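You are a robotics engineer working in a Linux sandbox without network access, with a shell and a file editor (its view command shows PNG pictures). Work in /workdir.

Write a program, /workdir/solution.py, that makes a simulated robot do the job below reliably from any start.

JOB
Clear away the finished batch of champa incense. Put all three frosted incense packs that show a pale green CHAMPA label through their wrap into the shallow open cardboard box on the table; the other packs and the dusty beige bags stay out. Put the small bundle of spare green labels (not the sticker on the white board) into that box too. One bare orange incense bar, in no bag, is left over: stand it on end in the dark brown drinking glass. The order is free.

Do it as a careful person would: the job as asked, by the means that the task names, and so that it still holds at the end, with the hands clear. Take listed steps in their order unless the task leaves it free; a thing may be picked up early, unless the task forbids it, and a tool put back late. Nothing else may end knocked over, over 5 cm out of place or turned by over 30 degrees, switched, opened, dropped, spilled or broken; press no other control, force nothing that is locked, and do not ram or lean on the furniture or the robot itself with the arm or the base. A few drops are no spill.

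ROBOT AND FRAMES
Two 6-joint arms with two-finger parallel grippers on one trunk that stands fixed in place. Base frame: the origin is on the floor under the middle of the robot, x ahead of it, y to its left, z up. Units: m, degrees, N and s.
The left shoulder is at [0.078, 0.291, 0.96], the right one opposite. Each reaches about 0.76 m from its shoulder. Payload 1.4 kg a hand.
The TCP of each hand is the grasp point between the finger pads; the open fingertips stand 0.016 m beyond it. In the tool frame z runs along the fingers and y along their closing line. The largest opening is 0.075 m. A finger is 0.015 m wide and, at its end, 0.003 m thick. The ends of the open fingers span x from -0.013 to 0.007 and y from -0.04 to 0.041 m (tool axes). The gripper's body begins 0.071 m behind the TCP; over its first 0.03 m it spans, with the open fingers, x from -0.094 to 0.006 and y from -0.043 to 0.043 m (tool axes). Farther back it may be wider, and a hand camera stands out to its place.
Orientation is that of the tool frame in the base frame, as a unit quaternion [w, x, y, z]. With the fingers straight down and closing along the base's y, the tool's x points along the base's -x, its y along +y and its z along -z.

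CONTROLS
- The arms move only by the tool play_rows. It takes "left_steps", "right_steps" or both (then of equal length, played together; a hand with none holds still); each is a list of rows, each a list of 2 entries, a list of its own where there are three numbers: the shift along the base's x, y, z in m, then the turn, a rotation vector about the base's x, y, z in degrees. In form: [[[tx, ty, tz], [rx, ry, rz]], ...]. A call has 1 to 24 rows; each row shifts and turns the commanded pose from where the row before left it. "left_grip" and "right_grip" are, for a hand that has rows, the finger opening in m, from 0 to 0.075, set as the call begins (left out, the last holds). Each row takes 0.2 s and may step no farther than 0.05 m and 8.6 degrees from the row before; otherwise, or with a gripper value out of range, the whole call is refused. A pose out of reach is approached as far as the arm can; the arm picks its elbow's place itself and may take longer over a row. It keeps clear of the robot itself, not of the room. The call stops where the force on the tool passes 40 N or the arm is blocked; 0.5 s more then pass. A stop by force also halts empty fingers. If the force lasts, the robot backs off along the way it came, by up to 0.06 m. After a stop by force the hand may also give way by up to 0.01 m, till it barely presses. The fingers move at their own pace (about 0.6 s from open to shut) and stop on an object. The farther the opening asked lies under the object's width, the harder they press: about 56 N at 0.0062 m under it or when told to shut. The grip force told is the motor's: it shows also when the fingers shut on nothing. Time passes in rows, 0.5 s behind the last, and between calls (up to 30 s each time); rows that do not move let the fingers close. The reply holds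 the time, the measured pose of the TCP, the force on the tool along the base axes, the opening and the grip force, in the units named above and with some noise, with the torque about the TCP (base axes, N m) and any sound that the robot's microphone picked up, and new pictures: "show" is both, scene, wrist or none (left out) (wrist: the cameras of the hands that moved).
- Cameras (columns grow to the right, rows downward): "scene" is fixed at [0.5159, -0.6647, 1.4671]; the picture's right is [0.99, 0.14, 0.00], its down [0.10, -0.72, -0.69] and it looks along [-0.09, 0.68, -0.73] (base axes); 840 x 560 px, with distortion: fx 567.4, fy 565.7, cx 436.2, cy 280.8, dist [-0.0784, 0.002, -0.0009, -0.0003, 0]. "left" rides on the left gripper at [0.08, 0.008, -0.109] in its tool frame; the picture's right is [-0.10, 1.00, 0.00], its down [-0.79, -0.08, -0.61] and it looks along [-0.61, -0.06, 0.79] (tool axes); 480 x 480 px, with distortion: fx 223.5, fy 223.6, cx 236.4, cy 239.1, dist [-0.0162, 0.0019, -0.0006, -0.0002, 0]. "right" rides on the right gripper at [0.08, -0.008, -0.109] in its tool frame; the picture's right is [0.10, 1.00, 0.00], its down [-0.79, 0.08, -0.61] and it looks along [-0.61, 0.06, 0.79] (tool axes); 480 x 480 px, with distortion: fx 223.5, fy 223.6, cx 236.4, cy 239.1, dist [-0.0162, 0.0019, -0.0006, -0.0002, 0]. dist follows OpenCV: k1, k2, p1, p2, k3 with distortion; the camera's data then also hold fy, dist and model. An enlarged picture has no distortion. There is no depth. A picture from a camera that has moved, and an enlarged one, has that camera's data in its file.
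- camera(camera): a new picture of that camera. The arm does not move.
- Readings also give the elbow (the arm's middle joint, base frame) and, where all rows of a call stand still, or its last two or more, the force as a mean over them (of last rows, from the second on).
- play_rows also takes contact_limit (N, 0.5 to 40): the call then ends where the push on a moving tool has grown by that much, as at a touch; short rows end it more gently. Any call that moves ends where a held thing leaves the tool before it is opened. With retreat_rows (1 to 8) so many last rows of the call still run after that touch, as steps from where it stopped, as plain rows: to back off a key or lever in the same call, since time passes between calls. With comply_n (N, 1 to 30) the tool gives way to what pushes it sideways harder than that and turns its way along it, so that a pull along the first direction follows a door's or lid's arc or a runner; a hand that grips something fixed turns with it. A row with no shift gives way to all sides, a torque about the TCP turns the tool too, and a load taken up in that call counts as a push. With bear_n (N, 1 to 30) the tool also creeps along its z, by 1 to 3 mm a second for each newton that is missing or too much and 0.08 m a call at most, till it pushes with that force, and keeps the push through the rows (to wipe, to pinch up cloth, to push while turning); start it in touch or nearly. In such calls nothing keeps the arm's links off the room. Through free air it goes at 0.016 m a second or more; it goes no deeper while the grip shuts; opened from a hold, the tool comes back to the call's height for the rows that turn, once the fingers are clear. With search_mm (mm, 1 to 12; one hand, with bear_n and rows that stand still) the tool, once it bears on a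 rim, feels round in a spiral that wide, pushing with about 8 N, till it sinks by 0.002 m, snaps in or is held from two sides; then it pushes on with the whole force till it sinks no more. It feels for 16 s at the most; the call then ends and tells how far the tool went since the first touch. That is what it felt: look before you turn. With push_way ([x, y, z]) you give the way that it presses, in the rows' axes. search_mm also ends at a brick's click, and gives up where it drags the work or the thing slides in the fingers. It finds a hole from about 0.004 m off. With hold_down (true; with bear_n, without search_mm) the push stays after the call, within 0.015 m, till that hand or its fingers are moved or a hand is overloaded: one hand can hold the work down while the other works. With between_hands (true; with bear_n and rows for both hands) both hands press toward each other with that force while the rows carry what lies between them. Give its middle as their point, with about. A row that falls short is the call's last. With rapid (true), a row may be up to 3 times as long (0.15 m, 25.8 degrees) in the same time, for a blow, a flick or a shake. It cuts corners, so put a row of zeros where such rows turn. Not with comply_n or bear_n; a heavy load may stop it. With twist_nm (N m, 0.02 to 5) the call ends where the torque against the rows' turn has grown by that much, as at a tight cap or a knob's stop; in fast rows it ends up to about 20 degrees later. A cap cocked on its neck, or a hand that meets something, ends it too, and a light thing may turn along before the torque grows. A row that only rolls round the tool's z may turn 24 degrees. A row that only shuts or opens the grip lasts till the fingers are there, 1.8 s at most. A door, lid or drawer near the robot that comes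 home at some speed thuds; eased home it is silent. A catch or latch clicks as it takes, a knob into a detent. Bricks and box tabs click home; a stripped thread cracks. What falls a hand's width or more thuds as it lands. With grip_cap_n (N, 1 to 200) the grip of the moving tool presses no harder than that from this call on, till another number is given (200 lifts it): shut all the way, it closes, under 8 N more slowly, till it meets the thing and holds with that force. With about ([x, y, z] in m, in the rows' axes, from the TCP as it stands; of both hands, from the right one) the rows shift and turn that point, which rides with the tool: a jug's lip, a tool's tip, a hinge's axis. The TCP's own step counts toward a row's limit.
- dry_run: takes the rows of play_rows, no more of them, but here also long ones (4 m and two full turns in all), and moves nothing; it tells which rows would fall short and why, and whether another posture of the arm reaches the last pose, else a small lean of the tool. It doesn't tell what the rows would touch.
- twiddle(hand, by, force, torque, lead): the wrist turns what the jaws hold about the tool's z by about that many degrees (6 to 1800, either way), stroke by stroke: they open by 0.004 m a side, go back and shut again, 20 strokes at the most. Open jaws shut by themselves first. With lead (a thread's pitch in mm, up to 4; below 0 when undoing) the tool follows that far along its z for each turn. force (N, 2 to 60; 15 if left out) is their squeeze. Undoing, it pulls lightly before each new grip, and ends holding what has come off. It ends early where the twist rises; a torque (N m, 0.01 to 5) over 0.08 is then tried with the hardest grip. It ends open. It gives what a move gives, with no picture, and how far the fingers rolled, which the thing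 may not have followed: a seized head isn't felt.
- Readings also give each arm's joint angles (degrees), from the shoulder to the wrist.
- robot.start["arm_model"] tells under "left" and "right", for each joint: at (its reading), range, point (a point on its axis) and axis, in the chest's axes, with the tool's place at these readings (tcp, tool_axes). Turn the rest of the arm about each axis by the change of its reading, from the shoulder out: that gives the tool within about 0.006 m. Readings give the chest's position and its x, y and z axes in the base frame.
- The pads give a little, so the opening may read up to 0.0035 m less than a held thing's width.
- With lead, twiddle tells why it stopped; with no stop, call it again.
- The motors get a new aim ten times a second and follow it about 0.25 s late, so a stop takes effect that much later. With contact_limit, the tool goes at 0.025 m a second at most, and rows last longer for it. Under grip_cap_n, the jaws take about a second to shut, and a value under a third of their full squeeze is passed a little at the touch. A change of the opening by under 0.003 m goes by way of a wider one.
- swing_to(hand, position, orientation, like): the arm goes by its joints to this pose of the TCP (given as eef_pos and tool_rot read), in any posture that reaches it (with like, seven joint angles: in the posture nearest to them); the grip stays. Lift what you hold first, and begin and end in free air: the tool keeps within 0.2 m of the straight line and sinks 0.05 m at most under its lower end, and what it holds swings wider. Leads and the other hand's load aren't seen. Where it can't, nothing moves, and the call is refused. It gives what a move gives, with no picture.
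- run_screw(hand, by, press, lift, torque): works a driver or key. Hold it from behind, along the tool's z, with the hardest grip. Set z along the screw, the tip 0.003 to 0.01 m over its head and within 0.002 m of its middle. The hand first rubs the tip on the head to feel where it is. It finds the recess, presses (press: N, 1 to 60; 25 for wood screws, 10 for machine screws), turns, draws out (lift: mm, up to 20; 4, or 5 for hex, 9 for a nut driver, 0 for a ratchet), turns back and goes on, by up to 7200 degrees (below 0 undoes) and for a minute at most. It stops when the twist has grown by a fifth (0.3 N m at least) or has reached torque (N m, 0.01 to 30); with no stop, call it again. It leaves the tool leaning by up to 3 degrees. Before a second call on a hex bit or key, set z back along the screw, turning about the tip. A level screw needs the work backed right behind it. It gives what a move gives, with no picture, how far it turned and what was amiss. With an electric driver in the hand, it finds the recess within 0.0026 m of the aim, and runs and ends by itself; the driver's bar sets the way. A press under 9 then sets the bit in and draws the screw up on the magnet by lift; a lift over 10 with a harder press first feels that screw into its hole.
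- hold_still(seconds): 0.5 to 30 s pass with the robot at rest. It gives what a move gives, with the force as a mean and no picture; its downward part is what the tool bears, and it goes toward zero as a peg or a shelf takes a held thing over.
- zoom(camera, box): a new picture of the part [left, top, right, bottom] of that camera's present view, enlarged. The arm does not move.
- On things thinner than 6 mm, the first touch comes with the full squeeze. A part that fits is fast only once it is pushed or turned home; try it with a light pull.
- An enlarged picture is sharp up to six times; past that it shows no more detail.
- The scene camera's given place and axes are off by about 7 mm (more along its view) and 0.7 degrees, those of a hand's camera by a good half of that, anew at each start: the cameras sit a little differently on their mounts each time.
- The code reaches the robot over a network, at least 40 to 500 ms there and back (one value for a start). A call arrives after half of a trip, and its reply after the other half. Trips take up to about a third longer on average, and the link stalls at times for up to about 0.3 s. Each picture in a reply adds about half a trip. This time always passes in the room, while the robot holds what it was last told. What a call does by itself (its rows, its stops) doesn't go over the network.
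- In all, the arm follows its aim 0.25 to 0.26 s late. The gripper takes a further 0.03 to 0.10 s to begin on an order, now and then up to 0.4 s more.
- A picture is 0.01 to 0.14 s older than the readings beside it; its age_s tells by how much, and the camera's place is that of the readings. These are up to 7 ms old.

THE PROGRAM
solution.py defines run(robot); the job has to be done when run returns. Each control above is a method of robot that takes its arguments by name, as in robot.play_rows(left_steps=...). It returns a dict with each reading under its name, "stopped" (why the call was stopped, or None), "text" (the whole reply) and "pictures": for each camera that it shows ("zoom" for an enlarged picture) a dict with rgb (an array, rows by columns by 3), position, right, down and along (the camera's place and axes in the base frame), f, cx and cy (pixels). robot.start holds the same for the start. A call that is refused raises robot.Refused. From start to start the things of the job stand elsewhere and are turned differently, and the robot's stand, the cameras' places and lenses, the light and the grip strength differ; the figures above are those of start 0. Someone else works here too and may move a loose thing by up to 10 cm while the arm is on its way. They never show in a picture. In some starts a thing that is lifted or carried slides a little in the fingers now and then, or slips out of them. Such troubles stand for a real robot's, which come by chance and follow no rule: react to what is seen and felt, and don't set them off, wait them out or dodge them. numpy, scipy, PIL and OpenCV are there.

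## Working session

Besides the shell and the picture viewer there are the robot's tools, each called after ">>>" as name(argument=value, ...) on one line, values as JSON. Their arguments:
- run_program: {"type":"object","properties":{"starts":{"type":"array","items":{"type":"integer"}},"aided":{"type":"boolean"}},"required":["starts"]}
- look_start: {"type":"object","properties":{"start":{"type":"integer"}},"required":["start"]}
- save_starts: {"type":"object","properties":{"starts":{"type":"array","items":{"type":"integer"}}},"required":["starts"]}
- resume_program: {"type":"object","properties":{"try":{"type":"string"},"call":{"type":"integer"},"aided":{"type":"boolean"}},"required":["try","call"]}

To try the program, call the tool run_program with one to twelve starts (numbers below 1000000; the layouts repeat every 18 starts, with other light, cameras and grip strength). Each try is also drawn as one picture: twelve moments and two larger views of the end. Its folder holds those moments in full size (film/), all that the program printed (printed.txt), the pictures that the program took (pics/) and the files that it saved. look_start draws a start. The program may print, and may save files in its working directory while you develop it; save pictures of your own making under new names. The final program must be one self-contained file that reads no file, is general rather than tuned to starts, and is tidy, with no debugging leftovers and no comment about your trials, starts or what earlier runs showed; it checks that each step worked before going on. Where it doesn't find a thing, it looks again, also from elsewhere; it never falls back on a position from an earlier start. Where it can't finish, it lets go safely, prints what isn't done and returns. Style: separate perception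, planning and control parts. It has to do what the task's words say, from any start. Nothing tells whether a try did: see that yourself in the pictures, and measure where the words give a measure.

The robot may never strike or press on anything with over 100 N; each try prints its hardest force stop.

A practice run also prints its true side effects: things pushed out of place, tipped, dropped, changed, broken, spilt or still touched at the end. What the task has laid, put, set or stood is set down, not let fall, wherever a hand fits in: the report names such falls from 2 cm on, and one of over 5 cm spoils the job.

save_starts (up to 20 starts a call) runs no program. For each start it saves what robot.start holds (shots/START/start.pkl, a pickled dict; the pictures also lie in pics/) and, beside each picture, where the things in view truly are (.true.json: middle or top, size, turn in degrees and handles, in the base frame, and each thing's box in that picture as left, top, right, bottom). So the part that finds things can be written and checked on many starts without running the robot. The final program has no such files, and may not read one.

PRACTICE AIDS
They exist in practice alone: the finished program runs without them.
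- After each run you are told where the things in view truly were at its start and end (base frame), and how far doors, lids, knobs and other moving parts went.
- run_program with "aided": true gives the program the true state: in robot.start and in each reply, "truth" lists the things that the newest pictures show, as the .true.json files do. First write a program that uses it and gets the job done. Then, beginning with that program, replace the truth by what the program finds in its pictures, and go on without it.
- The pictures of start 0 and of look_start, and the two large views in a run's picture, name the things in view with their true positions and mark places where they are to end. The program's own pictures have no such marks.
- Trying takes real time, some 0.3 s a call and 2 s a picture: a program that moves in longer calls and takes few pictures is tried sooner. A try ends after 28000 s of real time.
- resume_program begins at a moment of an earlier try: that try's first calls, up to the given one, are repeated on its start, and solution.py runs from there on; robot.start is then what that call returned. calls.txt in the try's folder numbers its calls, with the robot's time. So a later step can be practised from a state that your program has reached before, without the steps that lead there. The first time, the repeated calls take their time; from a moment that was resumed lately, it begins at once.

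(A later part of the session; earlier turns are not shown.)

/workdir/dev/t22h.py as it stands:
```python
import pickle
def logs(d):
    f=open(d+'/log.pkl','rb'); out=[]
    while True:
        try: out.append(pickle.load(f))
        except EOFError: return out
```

```bash
cd /workdir/src; cat 40_planning.py
```

```text
# ======================================================================================
# Planning: clearances, grasps, goals and routes
# ======================================================================================

@dataclass(frozen=True)
class Action:
    """A push, or a carry to the thing's goal ("put") or to a handier place ("shift").

    Poses are (position, axes).  `grasp` is the tool's pose in the frame of the thing, whose
    origin is the middle of its underside; `goal` is that frame's pose at the end.
    """
    kind: str
    thing: Thing
    hand: str
    grasp: tuple
    width: float                             # of the thing between the fingers
    opening: float
    goal: tuple
    cost: float
    hover: float                             # how high over the thing the hand comes and leaves


JOINT_LIMITS = np.array([(-100, 110), (-50, 105), (36, 155), (-82, 83), (20, 160), (-112, 112)]).T * DEG
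JOINT_COMFORT = np.array([(-70, 80), (-30, 85), (52, 130), (-68, 72), (45, 135), (-90, 90)]).T * DEG
POSTS = ((0.0, 0.0, 0.06), (0.06, 0.3, 0.07), (0.06, -0.3, 0.07))      # the trunk and the arms' feet
HOVER = {"table": 0.07, "box": 0.10, "glass": 0.175}                   # heights of the straight moves
RELEASE_SLACK = 0.005
PUSH_OPENING = 0.008
WORST_COST = 14.0


def compose(outer, inner):
    """A pose given in the frame of another one, in the base frame."""
    return outer[0] + (outer[1] @ inner[0][..., None])[..., 0], outer[1] @ inner[1]


def raised(pose, height):
    return pose[0] + np.asarray(height)[..., None] * UP, pose[1]


def pick_out(poses, index):
    return poses[0][index], poses[1][index]


def table_of(*values):
    """Every combination of the values, as one array for each."""
    return np.array(list(itertools.product(*values)), float).T


def outline(size):
    """Points round and along the underside of a block, in its own frame."""
    along = np.linspace(-0.5, 0.5, int(size[0] / 0.02) + 2) * size[0]
    return np.array([(x, y, 0.0) for x in along for y in (-size[1] / 2, 0, size[1] / 2)])


def hand_shape():
    """Spheres on a shut hand: x, y, z, radius, and the side of the finger that each rides on."""
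    spheres = []
    for side, z in itertools.product((-1, 1), (0.016, 0.008, 0.0, -0.01, -0.02, -0.04, -0.055)):
        low, high, thickness = (np.interp(-z, -FINGER_SECTIONS[:, 0], FINGER_SECTIONS[:, k]) for k in (1, 2, 3))
        for x in np.linspace(low, high, int((high - low) / 0.03) + 2):
            spheres += [(x, side * y, z, 0.0, side) for y in ((0.0, thickness) if z >= 0 else (thickness,))]
    spheres += [(x, y, -0.085, 0.012, 0) for x in (-0.086, -0.058, -0.03, -0.002) for y in (-0.04, 0, 0.04)]
    spheres += [(-0.044, 0, -0.12, 0.035, 0), (-0.044, 0, -0.166, 0.07, 0), (-0.044, 0, -0.24, 0.055, 0),
                (0.03, 0, -0.122, 0.014, 0), (0.058, 0, -0.122, 0.014, 0), (*HAND_CAMERA, 0.024, 0)]
    return np.array(spheres)


HAND_SHAPE = hand_shape()


def hand_points(pose, opening):
    local = HAND_SHAPE[:, :3] + np.asarray(opening)[..., None, None] / 2 * HAND_SHAPE[:, 4:] * [0, 1, 0]
    return pose[0][..., None, :] + local @ np.swapaxes(pose[1], -1, -2)


def held_points(action):
    """The outline of a held thing in the tool frame."""
    return (outline(action.thing.size) - action.grasp[0]) @ action.grasp[1]


def joint_cost(joints):
    """Nothing in comfort, one for each joint at its limit, and no end beyond it or out of reach."""
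    strain = np.maximum(((joints[..., None, :] - JOINT_COMFORT) / (JOINT_LIMITS - JOINT_COMFORT)).max(-2), 0)
    return np.where((strain <= 1).all(-1), (strain ** 2).sum(-1), np.inf)


class Room:
    """The things on the table as layers: each a raster of distances, a height and a wanted gap."""

    GRID = Grid.over((-0.08, 0.9, -0.6, 0.6), 0.002)
    FLAT, CLUTTER, BOWLS, BOX, GLASS, POSTS, BOXED, TABLE, STAND = range(9)
    WANTED = np.array([0.007, 0.007, 0.025, 0.025, 0.045, 0.03, 0.02, 0.025, 0.043], np.float32)
    COSTLY = np.array([0.001, 0.001, 0.011, 0.013, 0.025, 0.015, 0.008, 0.011, 0.032], np.float32)
    MOST = np.array([5, 4] + [np.inf] * 7, np.float32)

    def __init__(self, scene, without=None, picking=False):
        places = self.GRID.places()
        flat = [thing for thing in scene.loose if thing is not without]
        flat += scene.boxed if picking else []

        def nearest(things):
            return np.min([thing.outside(places) for thing in things if thing] + [np.ones(self.GRID.shape)], 0)

        def top(things, least):
            return max([thing.top for thing in things if thing] + [TABLE_Z + least])

        taken = scene.clutter.taken_at(places)
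        clutter = (ndimage.distance_transform_edt(~taken) - ndimage.distance_transform_edt(taken)) * self.GRID.step
        filled = all(thing.kind != "bar" for thing in scene.loose)
        posts = np.min([np.linalg.norm(places - post[:2], axis=-1) - post[2] for post in POSTS], 0)
        layers = [(nearest(flat), top(flat, 0.014)), (clutter, TABLE_Z + 0.022),
                  (nearest(scene.bowls), top(scene.bowls, 0) + 0.002),
                  (np.abs(nearest([scene.box]) + BOX_WALL / 2) - BOX_WALL / 2, top([scene.box], 0)),
                  (nearest([scene.glass]) - 0.012 * filled, top([scene.glass], 0.175 * filled)),
                  (posts, SHOULDER[2] + 0.04), (nearest(scene.boxed), top(scene.boxed, 0)),
                  (-np.ones(self.GRID.shape), TABLE_Z),
                  (np.maximum(places[..., 0] - STAND_EDGE, np.abs(places[..., 1]) - STAND_SIDE), STAND_TOP)]
        self.distances = np.dstack([distance for distance, _ in layers]).astype(np.float32)
        self.tops = np.array([height for _, height in layers], np.float32)

    def gaps(self, points):
        """The distance of each point from each layer."""
        cells = np.clip(np.rint(self.GRID.cell(points)).astype(int), 0, np.array(self.GRID.shape) - 1)
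        beside = self.distances[cells[..., 0], cells[..., 1]]
        above = points[..., 2:].astype(np.float32) - self.tops
        return np.where((beside > 0) & (above > 0), np.hypot(beside, above), np.maximum(beside, above))

    def price(self, gaps):
        """The cost of the least gaps to the layers: nothing where wanted, one where costly."""
        lack = np.maximum(self.WANTED - gaps, 0) / (self.WANTED - self.COSTLY)
        return np.minimum(lack ** 3, self.MOST).sum(-1)

    def hand_gaps(self, pose, opening, touching):
        """A hand's least gaps; if `touching`, its fingers may meet the table and what is boxed."""
        gaps = self.gaps(hand_points(pose, opening)) - HAND_SHAPE[:, 3:4].astype(np.float32)
        if touching:
            gaps[..., HAND_SHAPE[:, 4] != 0, self.BOXED:self.STAND] = 1
        return gaps.min(-2)


def finger_poses(places, heading, pitch, roll=0.0):
    """Tool poses whose fingertips stand on the table at the places of a thing's frame."""
    axes = tool_axes(heading, pitch, roll)
    tips = np.array([(x, 0, z) for z, *ends, _ in FINGER_SECTIONS[:2] for x in ends])
    position = at_height(places, 0) - axes @ [-0.002, 0, 0.009]
    position[:, 2] = -(axes[:, 2] @ tips.T).min(1)
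    return position, axes


@dataclass(frozen=True)
class Grasps:
    """Ways to pinch a thing: the tool's poses in its frame, the widths pinched, and their costs."""
    poses: tuple
    widths: np.ndarray
    costs: np.ndarray

    # For each kind the distances from its middle with their costs, and degrees of (skew, side lean).
    OFFSETS = {"pack": {0.0: 0.0, 0.012: 0.1, 0.024: 0.4, 0.034: 1.0}, "bundle": {0.0: 0.0, 0.007: 0.5},
               "bar": {0.0: 0.0, 0.03: 0.05, 0.058: 0.1, 0.064: 0.3, 0.07: 1.0}}
    SLANTS = {"pack": ((0, 7),), "bundle": ((9, 0), (18, 0)), "bar": ((0, 11), (0, 20))}

    @classmethod
    def of(cls, thing, plain=False):
        offsets = cls.OFFSETS[thing.kind]
        slants = [(0, 0)] + [(s * a, s * b) for a, b in cls.SLANTS[thing.kind] for s in (-1, 1) if not plain]
        offset, quarter, pitch, slant = table_of(
            sorted({*offsets, *(-o for o in offsets)}), range(0, 4, 1 if thing.kind == "bundle" else 2),
            np.arange(-21, 52, 3 if thing.kind == "bundle" and not plain else 6), range(len(slants)))
        skew, roll = np.array(slants)[slant.astype(int)].T * DEG
        heading = quarter * np.pi / 2
        costs = np.array([offsets[abs(o)] for o in offset]) + (pitch / 55) ** 2 + (skew / 0.3) ** 2 + np.abs(roll)
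        widths = np.where(quarter % 2, *thing.size[:2]) + 0.016 * np.abs(skew)
        return cls(finger_poses(offset[:, None] * unit(heading), heading + skew, pitch * DEG, roll), widths, costs)

    def some(self, index):
        return Grasps(pick_out(self.poses, index), self.widths[index], self.costs[index])


def level_poses(places, headings, foot):
    return at_height(places, foot), turn(headings[:, None] * UP)


def outlines(poses, size):
    return poses[0][:, None] + outline(size) @ np.swapaxes(poses[1], -1, -2)


def box_goals(scene, room, thing):
    """Poses in the box and their costs: clear of the walls, and beside the others if it can be."""
    box, long = scene.box, thing.kind == "pack"
    along, across, angle = table_of(np.linspace(-1, 1, 3) * (0.014 if long else 0.06),
                                    np.linspace(-1, 1, 7) * 0.046, np.arange(0, 360, 10 if long else 15) * DEG)
    poses = level_poses(box.centre + np.c_[along, across] @ box.axes, box.heading + angle, BOX_FLOOR)
    points = outlines(poses, thing.size)
    walls = np.where(np.arange(len(room.tops)) == room.BOX, -box.outside(points).max(1, keepdims=True) - BOX_WALL, 1)
    lane = 0.046 if len(scene.boxed) < 2 else 0.0
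    cost = room.price(walls) + long * (np.abs(wrap(angle, np.pi)) + 12 * np.abs(np.abs(across) - lane))
    crowded = np.zeros(len(cost))
    for other in scene.boxed + [other for other in scene.loose if other is not thing]:
        gap = other.outside(points).min(1)
        crowded = np.maximum(crowded, np.clip((0.012 - gap) / 0.012, 0, 1))
        poses[0][:, 2] = np.maximum(poses[0][:, 2], (gap < 0.002) * other.top)
    cost += 0.8 * crowded + 20 * (poses[0][:, 2] - BOX_FLOOR)
    keep = np.argsort(cost)[:300]
    return pick_out(poses, keep), cost[keep]


def glass_goals(scene, bar):
    """Poses of the bar on end in the glass, better where the hand does not hide it."""
    heading, end, lean = table_of(np.arange(0, 360, 8) * DEG, (-1, 1), np.array([-4, 0, 4, 8]) * DEG)
    ahead = at_height(unit(heading), 0)
    up = np.cos(lean)[:, None] * UP + np.sin(lean)[:, None] * ahead
    back = np.sin(lean)[:, None] * UP - np.cos(lean)[:, None] * ahead
    length = end[:, None] * up
    foot = at_height(scene.glass.centre, GLASS_FLOOR) - 0.04 * lean[:, None] * ahead
    middle = foot + bar.size[0] / 2 * up - bar.size[2] / 2 * back
    sight = scene.viewpoint[:2] - scene.glass.centre
    behind = np.clip(-unit(heading) @ sight / np.linalg.norm(sight) - 0.5, 0, 0.35) / 0.35
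    return (middle, np.stack([length, np.cross(back, length), back], -1)), (lean / 0.14) ** 2 + behind


def rests_safely(scene, centres, ends):
    """Whether a thing with these middles and outlines is well on the table and off the robot."""
    return (centres[..., 0] > scene.edge + 0.035) & (ends[..., 0].min(-1) > STAND_EDGE + 0.015)


def table_goals(scene, room, thing, count=360):
    """Free places on the table, in the scene camera's sight, where a thing may be laid down."""
    random = np.random.default_rng(0)
    places = random.uniform((scene.edge + 0.04, -0.35), (0.62, 0.36), (12000, 2))
    poses = level_poses(places, random.uniform(0, 2 * np.pi, len(places)), TABLE_Z)
    points = outlines(poses, thing.size)
    gaps = room.gaps(points).min(1) - 0.014
    gaps[:, room.BOXED:] = 1
    overhang = np.maximum(scene.edge + 0.01 - points[..., 0].min(1), 0)
    cost = room.price(gaps) + (overhang / 0.05) ** 2
    free = (cost < 1.5) & rests_safely(scene, places, points) & (scene.box.outside(places) > 0)
    keep = np.flatnonzero(free)[:count]
    return pick_out(poses, keep), cost[keep] + 2 * scene.out_of_sight(points[keep, ::4]).mean(1)


class Planner:
    """Chooses the next action.

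    `offsets` tell for each arm how its joints differ from their readings, and `setbacks` are the
    hands and tool poses at which something has gone wrong.
    """

    ORDER = {"bar": 0.0, "pack": 2.5, "bundle": 6.0}
    DETOUR, SETBACK = 1.2, 1.0

    def __init__(self, scene, offsets, setbacks):
        self.scene, self.offsets, self.setbacks = scene, offsets, setbacks

    def next_action(self):
        options = [action for thing in self.scene.loose for action in self._options(thing)
                   if action.cost < WORST_COST]
        return min(options, default=None,
                   key=lambda action: action.cost + (-4.0 if action.thing.fallen else self.ORDER[action.thing.kind]))

    def new_goal(self, action, kinds):
        """Where to go with a thing that is already held: the best goal for these kinds of carry."""
        room = Room(self.scene, action.thing)
        held = Grasps(pick_out(action.grasp, None), np.array([action.width]), np.zeros(1))
        for kind in kinds:
            goals, cost, hover = (self._final_goals if kind == "put" else self._table_goals)(room, action.thing)
            cost = cost + self._laying(room, action.hand, goals, held, hover)[:, 0]
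            if (cost < WORST_COST).any():
                return replace(action, kind=kind, goal=pick_out(goals, cost.argmin()), cost=cost.min())
        return None

    def lookout(self, place):
        """A hand and its pose for looking down on a place of the table."""
        room = Room(self.scene)
        z, short, heading, pitch = table_of((0.96, 1.0), (0.0, 0.05, 0.1, 0.2), np.arange(-90, 91, 15) * DEG,
                                            np.arange(-10, 31, 10) * DEG)
        poses = (at_height(place - (short + 0.2 * np.tan(pitch))[:, None] * unit(heading), z),
                 tool_axes(heading, pitch))
        costs = np.array([self._standing(room, hand, poses, MAX_OPENING, 0.0) for hand in HANDS])
        costs += 10 * short + 5 * (z - 0.96) + pitch ** 2 + 0.1 * heading ** 2
        hand, best = np.unravel_index(costs.argmin(), costs.shape)
        return HANDS[hand], pick_out(poses, best)

    def _options(self, thing):
        room, plain = Room(self.scene, thing), Grasps.of(thing, plain=True)
        around = Room(self.scene, thing, picking=True) if thing.foot > TABLE_Z else room
        picks = {hand: self._good_picks(around, hand, thing) for hand in HANDS}

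        def carries(kind, goals, goal_costs, hover):
            for hand, (grasps, openings) in picks.items():
                costs = self._laying(room, hand, goals, grasps, hover) + goal_costs[:, None]
                if np.isfinite(costs).any():
                    goal, grasp = np.unravel_index(costs.argmin(), costs.shape)
                    yield Action(kind, thing, hand, pick_out(grasps.poses, grasp), float(grasps.widths[grasp]),
                                 float(openings[grasp]), pick_out(goals, goal), float(costs.min()),
                                 self._hover(thing))

        goals, goal_costs, hover = self._final_goals(room, thing)
        options = list(carries("put", goals, goal_costs, hover))
        puts = {hand: (self._laying(room, hand, goals, plain, hover) + goal_costs[:, None]).min(0) for hand in HANDS}
        least = min(costs.min() for costs in puts.values())
        if any(action.cost < least + self.DETOUR for action in options):
            return options
        spots, spot_costs, hover = self._table_goals(room, thing)
        onward = np.min([(self._laying(room, hand, spots, replace(plain, costs=puts[hand]), hover)).min(1)
                         for hand in HANDS], 0)
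        options += carries("shift", spots, spot_costs + onward + self.DETOUR, hover)
        if thing.kind == "pack" and thing.foot == TABLE_Z:
            options += self._pushes(room, thing, least + 2 * self.DETOUR)
        return options

    def _hover(self, thing):
        return HOVER["box" if self.scene.box.outside(thing.spine()).min() < 0 else "table"]

    def _final_goals(self, room, thing):
        if thing.kind == "bar":
            return (*glass_goals(self.scene, thing), HOVER["glass"])
        return (*box_goals(self.scene, room, thing), HOVER["box"])

    def _table_goals(self, room, thing):
        return (*table_goals(self.scene, room, thing), HOVER["table"])

    def _standing(self, room, hand, poses, opening, hover):
        """The cost of coming straight down into each of the tool poses."""
        cost = np.maximum(*(joint_cost(arm_joints(hand, *raised(poses, height)) - self.offsets[hand])
                            for height in (0.0, hover)))
        for position, axes in (pose for which, pose in self.setbacks if which == hand):
            apart = ((poses[0] - position) ** 2).sum(-1) / 0.04 ** 2 + ((poses[1] - axes) ** 2).sum((-1, -2)) / 0.5
            cost = cost + self.SETBACK * np.exp(-apart)
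        opening = np.broadcast_to(opening, cost.shape)
        reached = np.argwhere(np.isfinite(cost))
        for first in range(0, len(reached), 1000):
            some = tuple(reached[first:first + 1000].T)
            cost[some] += room.price(room.hand_gaps(pick_out(poses, some), opening[some], touching=True))
        return cost

    def _picking(self, room, hand, thing, grasps):
        """For each grasp its cost where the thing lies, and the opening to come down with."""
        poses = compose(thing.frame, grasps.poses)
        openings = np.minimum(grasps.widths + 2 * np.array([[0.016], [0.011], [0.008], [0.005]]), MAX_OPENING)
        costs = np.array([self._standing(room, hand, poses, opening, self._hover(thing)) for opening in openings])
        upper_tip = (openings + grasps.widths) / 2 * poses[1][:, 2, 1]
        costs += grasps.costs + (0.01 / (openings - grasps.widths)) ** 3 + (upper_tip / 0.005) ** 2
        return costs.min(0), openings[costs.argmin(0), np.arange(len(grasps.widths))]

    def _good_picks(self, room, hand, thing):
        """The grasps worth a closer look, with their openings."""
        grasps = Grasps.of(thing)
        costs, openings = self._picking(room, hand, thing, grasps)
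        good = np.argsort(costs)[:min(250, (costs < min(costs.min() + 2.5, WORST_COST)).sum())]
        return replace(grasps, costs=costs).some(good), openings[good]

    def _laying(self, room, hand, goals, grasps, hover):
        """The cost of each goal (rows) with each grasp (columns)."""
        poses = compose(pick_out(goals, np.s_[:, None]), grasps.poses)
        return self._standing(room, hand, poses, grasps.widths + 2 * RELEASE_SLACK, hover) + grasps.costs

    def _pushes(self, room, pack, onward):
        """Ways to slide a pack lengthwise out from between its neighbours."""
        whole, plain = Room(self.scene), Grasps.of(pack, plain=True)
        touching = sum(other is not pack and other.outside(pack.spine()).min() < pack.size[1] / 2 + 0.012
                       for other in self.scene.loose)
        options = []
        for way, distance in itertools.product((-1, 1), (0.08, 0.1, 0.12, 0.14)):
            moved = replace(pack, centre=pack.centre + way * distance * pack.axes[0])
            if not rests_safely(self.scene, moved.centre, moved.corners()):
                continue
            swept = replace(moved, size=(pack.size[0], pack.size[1] - 0.026, 0))
            lane = room.gaps(outlines(pick_out(swept.frame, None), swept.size)[0]).min(0)
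            lane[room.BOXED:] = 1
            later = min(self._picking(room, hand, moved, plain)[0].min() for hand in HANDS)
            shared = onward + room.price(lane) + later + 3 * distance - 0.5 * touching
            gap, quarter, pitch = table_of((0.018, 0.026), range(0, 4, 1 if pack.fallen else 2), np.arange(0, 41, 5))
            fingers = finger_poses(np.outer(pack.size[0] / 2 + gap, (-way, 0)), quarter * np.pi / 2, pitch * DEG)
            start = compose(pack.frame, fingers)
            travel = way * (distance + gap - 0.004)[:, None] * at_height(pack.axes[0], 0)
            for hand in HANDS:
                cost = shared + (pitch / 55) ** 2 + np.max([self._standing(
                    whole if share == 0 else room, hand, (start[0] + share * travel, start[1]), PUSH_OPENING,
                    HOVER["table"]) for share in (0, 0.33, 0.67, 1)], 0)
                best = cost.argmin()
                end = replace(pack, centre=pack.centre + travel[best, :2])
                options.append(Action("push", pack, hand, pick_out(fingers, best), 0.0, PUSH_OPENING,
                                      end.frame, float(cost[best]), HOVER["table"]))
        return options


def straight(hand, first, second, count=12):
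    """The joint angles along a straight line from one tool pose to another."""
    shares = np.linspace(0, 1, count + 1)[:, None]
    return arm_joints(hand, first[0] + shares * (second[0] - first[0]),
                      turn(shares * turn_between(first[1], second[1])) @ first[1])


def find_route(room, hand, start, goal, offsets, opening, held=None):
    """A short path of joint angles that keeps the hand, and what it holds, well clear of things."""
    random = np.random.default_rng(0)
    shares = np.linspace(0, 1, 40)[:, None]
    bezier = np.hstack([(1 - shares) ** 3, 3 * shares * (1 - shares) ** 2, 3 * shares ** 2 * (1 - shares), shares ** 3])
    margin = 0.018 * np.minimum(1, 8 * np.minimum(shares, 1 - shares))
    best = between(start, goal, 4)
    for spread in (16 * DEG, 10 * DEG, 5 * DEG, 3 * DEG):
        noise = random.normal(0, spread, (80, 4, 6)) * random.random((80, 1, 1))
        noise += random.normal(0, spread, (80, 4, 1)) * [0, -1, 0, 1, 0, 0]
        noise[0] = noise[:, 0] = noise[:, 3] = 0
        paths = bezier @ (best + noise)
        position, axes = arm_pose(hand, paths)
        gaps = room.hand_gaps((position, axes), opening, touching=False)
        if held is not None:
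            load = room.gaps(position[..., None, :] + held @ np.swapaxes(axes, -1, -2)).min(-2)
            load[..., room.STAND] += 0.025
            gaps = np.minimum(gaps, load)
        gaps[..., :room.BOWLS] -= 0.012
        risk = room.price(gaps - margin) + np.minimum(joint_cost(paths - offsets), 20)
        length = np.linalg.norm(np.diff(paths, axis=1), axis=-1).sum(1)
        best = best + noise[np.argmin(4 * risk.mean(1) + 0.5 * risk.max(1) + 0.5 * length)]
    return bezier @ best
```

```bash
cd /workdir/src; cat 60_job.py; cat ../dev/slip.py ../dev/log.py
```

```text
# ======================================================================================
# The job
# ======================================================================================

class Job:
    """Looks, does the best next action, and looks again, until all is done."""

    MOST_ACTIONS, MOST_SETBACKS = 36, 12
    PARK = (0.24, 0.44, 1.0)                 # the left hand's; the right one's is opposite
    # The tools' forward lean and their places for the pictures that the cameras are calibrated by.
    FIRST_LOOKS = ((0.0, {"left": (0.43, 0.16, 0.94), "right": (0.35, -0.2, 0.96)}),
                   (20 * DEG, {"left": (0.46, 0.34, 0.95), "right": (0.46, -0.03, 0.95)}))
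    LOOKOUTS = ((0.45, 0.1), (0.42, -0.2), (0.62, -0.05), (0.55, 0.25), (0.3, 0.0), (0.55, -0.35))
    LAST_LOOK = 0.03                         # how high over its grasp a hand takes its last picture
    GRIP_WIDTHS = {"bar": (LEAST_GRIP, 0.02), "pack": (0.026, 0.048), "bundle": (0.026, 0.054)}

    def __init__(self, robot):
        self.eyes = Eyes(robot)
        self.body = Body(robot)
        self.setbacks = []
        self.aim = None                      # the hand and the pose that the present step is about
        self.unconfirmed = []
        self.held = None                     # the action whose thing is in a hand
        self.placed = None                   # the thing that has just been let go where it belongs

    @property
    def scene(self):
        return self.eyes.scene

    def work(self):
        self.get_bearings()
        lookouts = list(self.LOOKOUTS)
        for _ in range(self.MOST_ACTIONS):
            if not self.undone() or len(self.setbacks) >= self.MOST_SETBACKS:
                return
            action = self.planner().next_action() if self.scene.box and self.scene.glass else None
            if action:
                self.attempt(action)
                lookouts = list(self.LOOKOUTS)
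            elif lookouts:
                self.scene.loose = [thing for thing in self.scene.loose if thing.view.camera != "scene"]
                self.look_at(lookouts.pop(0))
            else:
                return

    def undone(self):
        return [kind for kind in COUNTS if self.scene is None or self.scene.to_do(kind)]

    def planner(self):
        return Planner(self.scene, self.eyes.errors, self.setbacks)

    def note(self, trouble):
        print(f"Another try is needed: {trouble}.")
        self.setbacks.append(self.aim)

    # ---- looking ----

    def get_bearings(self):
        """Calibrate the cameras against each other and take stock of the table."""
        views = [self.eyes.view(self.body.reply, hand) for hand in HANDS]
        for pitch, places in self.FIRST_LOOKS:
            reply = self.move_both({h: (np.array(places[h]), tool_axes(0.0, pitch)) for h in HANDS}, "wrist")
            views += [self.eyes.view(reply, hand) for hand in HANDS]
        reply = self.move_both({hand: self.park_pose(hand) for hand in HANDS}, "scene")
        self.eyes.calibrate(reply, views)
        self.eyes.survey(reply, views[::-1])

    def look_at(self, place):
        """Take stock again, with a hand's picture of a place besides."""
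        hand, pose = self.planner().lookout(np.asarray(place))
        view = self.eyes.located(self.travel(hand, pose, MAX_OPENING, "wrist"), hand)
        self.eyes.survey(self.park(hand), [view])

    def locate_hand(self, reply, hand):
        view = self.eyes.located(reply, hand, held_points(self.held) if self.held else None)
        self.body.offsets[hand] = view.error
        return view

    def holders_moved(self, view):
        before = self.scene.box, self.scene.glass
        self.eyes.find_holders([view])
        return any(np.abs(old.corners() - new.corners()).max() > 0.012
                   for old, new in zip(before, (self.scene.box, self.scene.glass)))

    # ---- moving ----

    def move_both(self, poses, show):
        """Take both hands, high over everything, to their poses."""
        return self.body.follow({hand: between(self.body.joints(hand), arm_joints(hand, *pose), 30)
                                 for hand, pose in poses.items()}, show=show)

    def travel(self, hand, pose, opening, show):
        """Go through the air to a pose; the fingers go to the opening, if one is given."""
        self.body.offsets[hand] = self.eyes.errors[hand]
        room = Room(self.scene, self.held and self.held.thing)
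        route = find_route(room, hand, self.body.joints(hand), arm_joints(hand, *pose), self.body.offsets[hand],
                           opening or self.body.width(hand), self.held and held_points(self.held))
        return self.body.follow({hand: route}, {hand: opening} if opening else {}, show)

    def park_pose(self, hand):
        return np.array(self.PARK) * [1, SIDE[hand], 1], tool_axes(0.0, 15 * DEG)

    def park(self, hand):
        try:
            return self.travel(hand, self.park_pose(hand), None, "scene")
        except Trouble:
            self.body.rise(hand, 0.08)
            return self.travel(hand, self.park_pose(hand), None, "scene")

    # ---- actions ----

    def attempt(self, action):
        """Do an action, get the arm out of the way, and see what has come of it."""
        hand, thing = action.hand, action.thing
        self.placed, moved = None, False
        try:
            pose = self.approach(action)
            (self.push if action.kind == "push" else self.pick)(action, pose)
            moved = True
            if self.held:
                self.carry(hand)
        except Trouble as trouble:
            self.note(trouble)
            self.back_off(hand)
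        if moved or thing.view.camera != "scene":
            self.scene.loose.remove(thing)
        reply = self.park(hand)
        if self.placed:
            self.check_placed(self.placed, self.eyes.view(reply, "scene"))
        slipped = thing if self.scene.dropped.get(thing.kind) is thing else None
        self.eyes.survey(reply, slipped=slipped)
        away = self.scene.box.centre - self.scene.viewpoint[:2]
        for distance in (0.14, -0.04):
            if slipped and thing.kind in self.scene.unseen():
                self.look_at(self.scene.box.centre + distance * away / np.linalg.norm(away))

    def approach(self, action):
        """Go close above the thing and look again; gives the tool's pose for where it truly lies."""
        hand, thing = action.hand, action.thing
        pose = compose(thing.frame, action.grasp)
        self.aim = hand, pose
        reply = self.travel(hand, raised(pose, action.hover), action.opening, "both")
        self.scene.clutter.clear([self.locate_hand(reply, hand)], self.scene.things())
        if self.holders_moved(self.eyes.view(reply, "scene")):
            raise Trouble("the box or the glass has been moved")
        reply = self.body.move(hand, raised(pose, self.LAST_LOOK), show="both")
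        close = self.eyes.view(reply, hand)
        close.error = self.body.offsets[hand]
        unmoved = any(np.linalg.norm(thing.centre - centre) < 0.006 for centre in self.unconfirmed)
        found = self.eyes.confirm(thing, close, self.eyes.view(reply, "scene"), unmoved)
        if found is None:
            self.unconfirmed.append(thing.centre)
            raise Trouble("it is not where it was seen")
        return compose(found.frame, action.grasp)

    def push(self, action, start):
        hand = action.hand
        if self.body.touch_down(hand, start, 0.012) > 0.011:
            raise Trouble("the fingers have not got down behind it")
        end = start[0] + action.goal[0] - action.thing.frame[0]
        self.body.move(hand, (at_height(end, self.body.pose(hand)[0][2]), start[1]), pace=0.45)
        self.body.rise(hand, action.hover)

    def pick(self, action, pose):
        hand, (least, most) = action.hand, self.GRIP_WIDTHS[action.thing.kind]
        if action.thing.fallen:
            least, most = LEAST_GRIP, 0.056
        if self.body.touch_down(hand, pose, 0.005 if action.thing.foot > BOX_FLOOR else 0.014) > 0.013:
            raise Trouble("the fingers have not got down beside it")
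        if not least < self.body.grip(hand, 0.0) < most:
            self.body.grip(hand, action.opening)
            raise Trouble("the fingers have not closed on it")
        self.held = action

    def still_holds(self):
        if self.held and self.body.width(self.held.hand) < LEAST_GRIP:
            self.scene.dropped[self.held.thing.kind] = self.held.thing
            self.held = None
        return bool(self.held)

    def check_held(self):
        if not self.still_holds():
            raise Trouble("it has slipped from the fingers")

    def carry(self, hand):
        """Lift the held thing and set it down at its goal."""
        self.body.rise(hand, self.held.hover)
        for _ in range(3):
            self.check_held()
            action = self.held
            where = "table" if action.kind == "shift" else "glass" if action.thing.kind == "bar" else "box"
            pose = compose(action.goal, action.grasp)
            self.aim = hand, pose
            reply = self.travel(hand, raised(pose, HOVER[where]), None, "both")
            self.check_held()
            whole = self.eyes.view(reply, "scene")
            if not self.holders_moved(whole):
                break
            self.held = self.planner().new_goal(action, (action.kind, "shift")) or action
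        else:
            raise Trouble("its place keeps changing")
        if where == "glass":
            pose = self.aim_bar(action, pose, whole)
        else:
            self.locate_hand(reply, hand)
        self.set_down(hand, pose, where)
        if where != "table":
            position, axes = action.goal
            heading = np.arctan2(axes[1, 0], axes[0, 0])
            self.placed = replace(action.thing, centre=position[:2], heading=heading, foot=position[2], tilt=0.0)

    def aim_bar(self, action, pose, view):
        """Bring the hanging bar's foot over the middle of the glass; gives the corrected goal of the tool."""
        hand, (length, _, height) = action.hand, action.thing.size
        ends = (np.array([(-length, 0, height), (length, 0, height)]) / 2 - action.grasp[0]) @ action.grasp[1]
        ends = ends[np.argsort(ends @ pose[1][2])]
        for above in (0.155, None):
            position, axes = self.body.pose(hand)
            error = self.eyes.bar_foot_error(view, *(position + ends @ axes.T))
            if error is None:
                raise Trouble("its foot is not seen over the glass")
            corrected = pose[0] - error, pose[1]
            if above:
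                view = self.eyes.view(self.body.move(hand, raised(corrected, above), show="scene"), "scene")
        return corrected

    def set_down(self, hand, pose, where):
        expected = 0.0 if where == "glass" else self.held.goal[0][2] - TABLE_Z
        height = self.body.touch_down(hand, pose, expected + 0.022)
        self.check_held()
        if expected + height > (0.03 if where == "table" else 0.052):
            raise Trouble("something is in the way where it should go")
        self.let_go(hand, 0.014 if where == "glass" else RELEASE_SLACK)
        self.body.rise(hand, min(HOVER[where], 0.1))

    def let_go(self, hand, slack):
        self.body.grip(hand, min(self.body.width(hand) + 0.002 + 2 * slack, MAX_OPENING))
        self.held = None

    def back_off(self, hand):
        """After trouble: rise clear of everything, and lay what is still held down on the table."""
        for _ in range(3):
            try:
                position, axes = self.body.pose(hand)
                held = held_points(self.held) if self.still_holds() else [(0, 0, FINGER_TIP)]
                clear = HOVER["glass" if self.held and self.held.thing.kind == "bar" else "box"]
                self.body.rise(hand, max(TABLE_Z + clear - (position + held @ axes.T)[:, 2].min(), 0.0))
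                if self.held:
                    spare = self.planner().new_goal(self.held, ("shift", "put")) or self.held
                    self.held = replace(spare, hover=0.0)
                    self.carry(hand)
                return
            except Trouble as trouble:
                if self.held:
                    self.note(trouble)
        self.put_down_here()

    def put_down_here(self):
        """The last resort: lower what is held until it rests on something, and let go."""
        if self.still_holds():
            hand = self.held.hand
            position, axes = self.body.pose(hand)
            self.body.touch_down(hand, (at_height(position, TABLE_Z + FINGER_TIP), axes), 0.01)
            self.let_go(hand, RELEASE_SLACK)
            self.body.rise(hand, HOVER["box"])

    def check_placed(self, thing, view):
        self.eyes.find_holders([view])
        if thing.kind == "bar":
            self.scene.bar_stands = self.eyes.bar_is_in_glass(view)
            return
        share = covers_box_floor(view, self.scene.box, thing)
        if share is None or share > 0.2:
            self.scene.boxed.append(thing)


def run(robot):
    job = Job(robot)
    try:
        job.work()
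    except Exception as trouble:
        print(f"The job cannot go on: {trouble}.")
        with contextlib.suppress(Trouble):
            job.put_down_here()
    for kind in job.undone():
        print(f"Not done: {kind}.")
# practice only: lets go of the held thing at a random moment of some carries
_rng = np.random.default_rng()
_left = [2]; _plan = [None]
_carry0, _play0 = Job.carry, Body._play
def _carry(job, hand):
    first = job.held.hover > 0
    _plan[0] = None
    if first and _left[0] and _rng.random() < (0.15 if job.held.thing.fallen else 0.55 if job.held.kind == 'put' else 0.2):
        _plan[0] = dict(call=int(_rng.choice([1, 1, 1, 1, 1, 2])), n=0)
    try: return _carry0(job, hand)
    finally: _plan[0] = None
def _play(body, steps, grips, **o):
    p = _plan[0]
    if p is None: return _play0(body, steps, grips, **o)
    p['n'] += 1
    if p['n'] - 1 != p['call']: return _play0(body, steps, grips, **o)
    (hand, rows), = steps.items(); _plan[0] = None; _left[0] -= 1
    k = int(_rng.integers(1, max(2, len(rows) - 1)))
    _play0(body, {hand: rows[:k]}, {})
    _say('#### INJECT call', p['call'], 'row', k, 'of', len(rows))
    _play0(body, {hand: rows[k:k + 2] or [Body.STILL]}, {hand: min(body.width(hand) + 0.012, 0.075)})
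    _play0(body, {hand: [Body.STILL]}, {hand: 0.0})
    raise Trouble('it has slipped from the fingers')
Job.carry, Body._play = _carry, _play
Job.MOST_SETBACKS = 6
Job.MOST_ACTIONS = 18
import pickle as _pk, time as _tm, traceback as _tb, sys as _sys
np.set_printoptions(precision=0, suppress=True, linewidth=200)
_F = open('trace.txt', 'w')
def _say(*a): print(*a, file=_F, flush=True)
def _lean(r): return {**r, 'pictures': {c: {k: v for k, v in p.items() if k != 'rgb'} for c, p in r.get('pictures', {}).items()}}
class _Rec:
    def __init__(s, r):
        s.r = r; s.start = r.start; s.Refused = r.Refused; s.n = 0; s.f = open('log.pkl', 'wb'); _pk.dump(('start', {}, _lean(r.start)), s.f); s.t0 = _tm.time(); s.truth = r.start.get('truth'); s.last = r.start
    def __getattr__(s, name):
        def call(**k):
            t = _tm.time(); rep = getattr(s.r, name)(**k); s.n += 1; _pk.dump((name, k, _lean(rep)), s.f); s.f.flush()
            if name == 'play_rows':
                s.last = rep; h = 'left' if 'left_steps' in k else 'right'
                _say(f'   #{s.n} {h} rows {len(k[h+"_steps"])} wall {_tm.time()-t:.0f}/{_tm.time()-s.t0:.0f} t {rep["clock"]} p', np.array(rep[h+'_eef_pos'])*1000, 'F', np.array(rep[h+'_force']), 'w', rep[h+'_grip_width'], (rep['stopped'] or '')[:90], 'SHORT' if any('out of reach' in x for x in rep) else '')
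            return rep
        return call
def _th(t): return 'None' if t is None else f'{t.kind} {t.centre*1000} {np.degrees(t.heading):.0f} s{t.score:.2f}' + (f' z{t.foot*1000:.0f} tilt {np.degrees(t.tilt):.0f}' if t.foot != TABLE_Z else '') + ' F' * t.fallen
def _spy(owner, name, show):
    f = getattr(owner, name) if owner else globals()[name]
    def g(*a, **k):
        r = f(*a, **k); _say(name, show(r, *a)); return r
    setattr(owner, name, g) if owner else globals().__setitem__(name, g)
def _act(a):
    if a is None: return 'None'
    p, R = compose(a.thing.frame, a.grasp); q, S = compose(a.goal, a.grasp)
    return f"==== {a.kind} {_th(a.thing)} {a.hand} pitch {np.degrees(np.arcsin(-R[2,0])):.0f} at {p*1000} open {a.opening*1000:.0f} to {q*1000} cost {a.cost:.1f}"
_spy(Planner, 'next_action', lambda r, *a: _act(r))
_spy(Planner, 'new_goal', lambda r, *a: _act(r))
_spy(Eyes, 'survey', lambda r, e, *a: ' | '.join(map(_th, e.scene.things())))
_spy(Eyes, 'calibrate', lambda r, e, *a: f'edge {e.scene.edge:.3f} ' + str([np.degrees(e.errors[h]).round(1).tolist() for h in HANDS]))
_loc = Registration.locate
def _locate(s, sc, v):
    e = v.error; r = _loc(s, sc, v); _say(f'locate n {r} shift {(arm_pose(v.camera, v.joints+v.error)[0]-arm_pose(v.camera, v.joints+e)[0])*1000} own {np.degrees(v.error-e).round(1).tolist()}'); return r
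Registration.locate = _locate
_spy(None, 'find_fallen', lambda r, v, *a: f'{v.camera} {_th(r)}')
_spy(Eyes, 'confirm', lambda r, e, t, c, w, u: _th(r) + ' | wrist: ' + _th(refit(c, t, 0.03)) + f' like {likeness(t.view, c, t, 0.006):.2f} {likeness(t.view, w, t):.2f}')
_spy(Planner, 'lookout', lambda r, p, pl: f'{pl*1000} {r[0]} {r[1][0]*1000}')
_spy(Job, 'note', lambda r, j, t: f'!!!! {t}')
_spy(Eyes, 'find_holders', lambda r, e, vs: f'{_th(e.scene.box)} {_th(e.scene.glass)}')
_spy(Body, 'touch_down', lambda r, b, h, p, *a: f'height {r*1000:.1f} off {(b.pose(h)[0]-p[0])*1000}')
_spy(None, 'find_bar_foot', lambda r, v, f, t: f'{r[0]*1000} s{r[1]:.2f} expected foot {f*1000} top {t*1000}')
_spy(None, 'bar_in_glass', lambda r, *a: f'{r:.2f}')
_spy(None, 'covers_box_floor', lambda r, *a: r)
_run, _work = run, Job.work
def _w(job):
    try: _work(job)
    except Exception: _say(_tb.format_exc()); raise
Job.work = _w
def run(robot): _run(_Rec(robot))
```

```bash
cd /workdir; ls runs/013_start90 runs/013_start90/film; cat runs/013_start90/printed.txt | head -50; cat dev/t22.py dev/t35.py
```

```text
runs/013_start90:
calls.txt
film
film.png
log.pkl
pics
printed.txt
solution.py
trace.txt

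runs/013_start90/film:
00_0s.png
01_59s.png
02_88s.png
03_123s.png
04_151s.png
05_199s.png
06_238s.png
07_290s.png
08_314s.png
09_370s.png
10_393s.png
11_422s.png
Another try is needed: it has slipped from the fingers.
Another try is needed: it has slipped from the fingers.
Another try is needed: it is not where it was seen.
import sys,pickle,glob,numpy as np
from scipy.spatial.transform import Rotation
def logs(d):
    f=open(d+'/log.pkl','rb'); out=[]
    while True:
        try: out.append(pickle.load(f))
        except EOFError: return out
d='/workdir/runs/'+sys.argv[1]; a,b=int(sys.argv[2]),int(sys.argv[3]); names=sys.argv[4].split(',')
for n,(name,k,rep) in enumerate(logs(d)):
    if a<=n<=b and name!='zoom':
        h='left' if 'left_steps' in k else 'right'
        print(n,h[0],rep.get('clock'),(np.array(rep[h+'_eef_pos'])*1000).round(),rep[h+'_grip_width'],np.round(rep[h+'_force']),' | '.join(f"{(np.array(t.get('centre',t.get('top')))*1000).round()} y{t.get('yaw')} t{t.get('tilt')}" for t in rep.get('truth') or [] if any(x in t['name']+str(t.get('size')) for x in names)))
"""per run: actions, slips, true pose after each slip"""
import sys,re,numpy as np
from t22h import logs
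NAMES={(36,179):'P1',(34,186):'P2',(42,184):'P3'}
def truth(rep):
    T={}
    for t in rep.get('truth') or []:
        k={'incense bar':'bar','bundle of champa labels':'bundle'}.get(t['name'])
        if t['name']=='incense pack' and 'size' in t: k=NAMES.get((round(t['size'][0]*1000),round(t['size'][1]*1000)))
        if k: T[k]=(np.round(np.array(t['centre'])*1000).astype(int).tolist(),int((t.get('yaw',0)+180)%180-90),t.get('tilt'))
    return T
if __name__=='__main__':
  for run in sys.argv[1:]:
    L=logs('/workdir/runs/'+run); print('=====',run); n=0; known={}; since=0; verbose=0
    for line in open(f'/workdir/runs/{run}/trace.txt'):
        line=line.rstrip(); m=re.match(r'   #(\d+)',line)
        if m: n=int(m[1]); continue
        if line.startswith('survey'):
            ch={}
            for q in range(since,n+1):
                for k,v in truth(L[q][2]).items(): ch[k]=v
            d={k:v for k,v in ch.items() if k in known and known[k]!=v}; known.update(ch); since=n
            if d and verbose>0: print('      true',d)
            verbose-=1
        elif 'INJECT' in line: print('  ',n,line[5:])
        elif '!!!!' in line: print('  ',n,line[5:]); verbose=2
        elif line.startswith('find_fallen') or line.startswith('lookout'): print('  ',n,line)
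        elif '====' in line: print(n,re.sub(r'\s+',' ',line.split('====')[1])[:150])
        elif line.startswith('Trace'): print(line)
```

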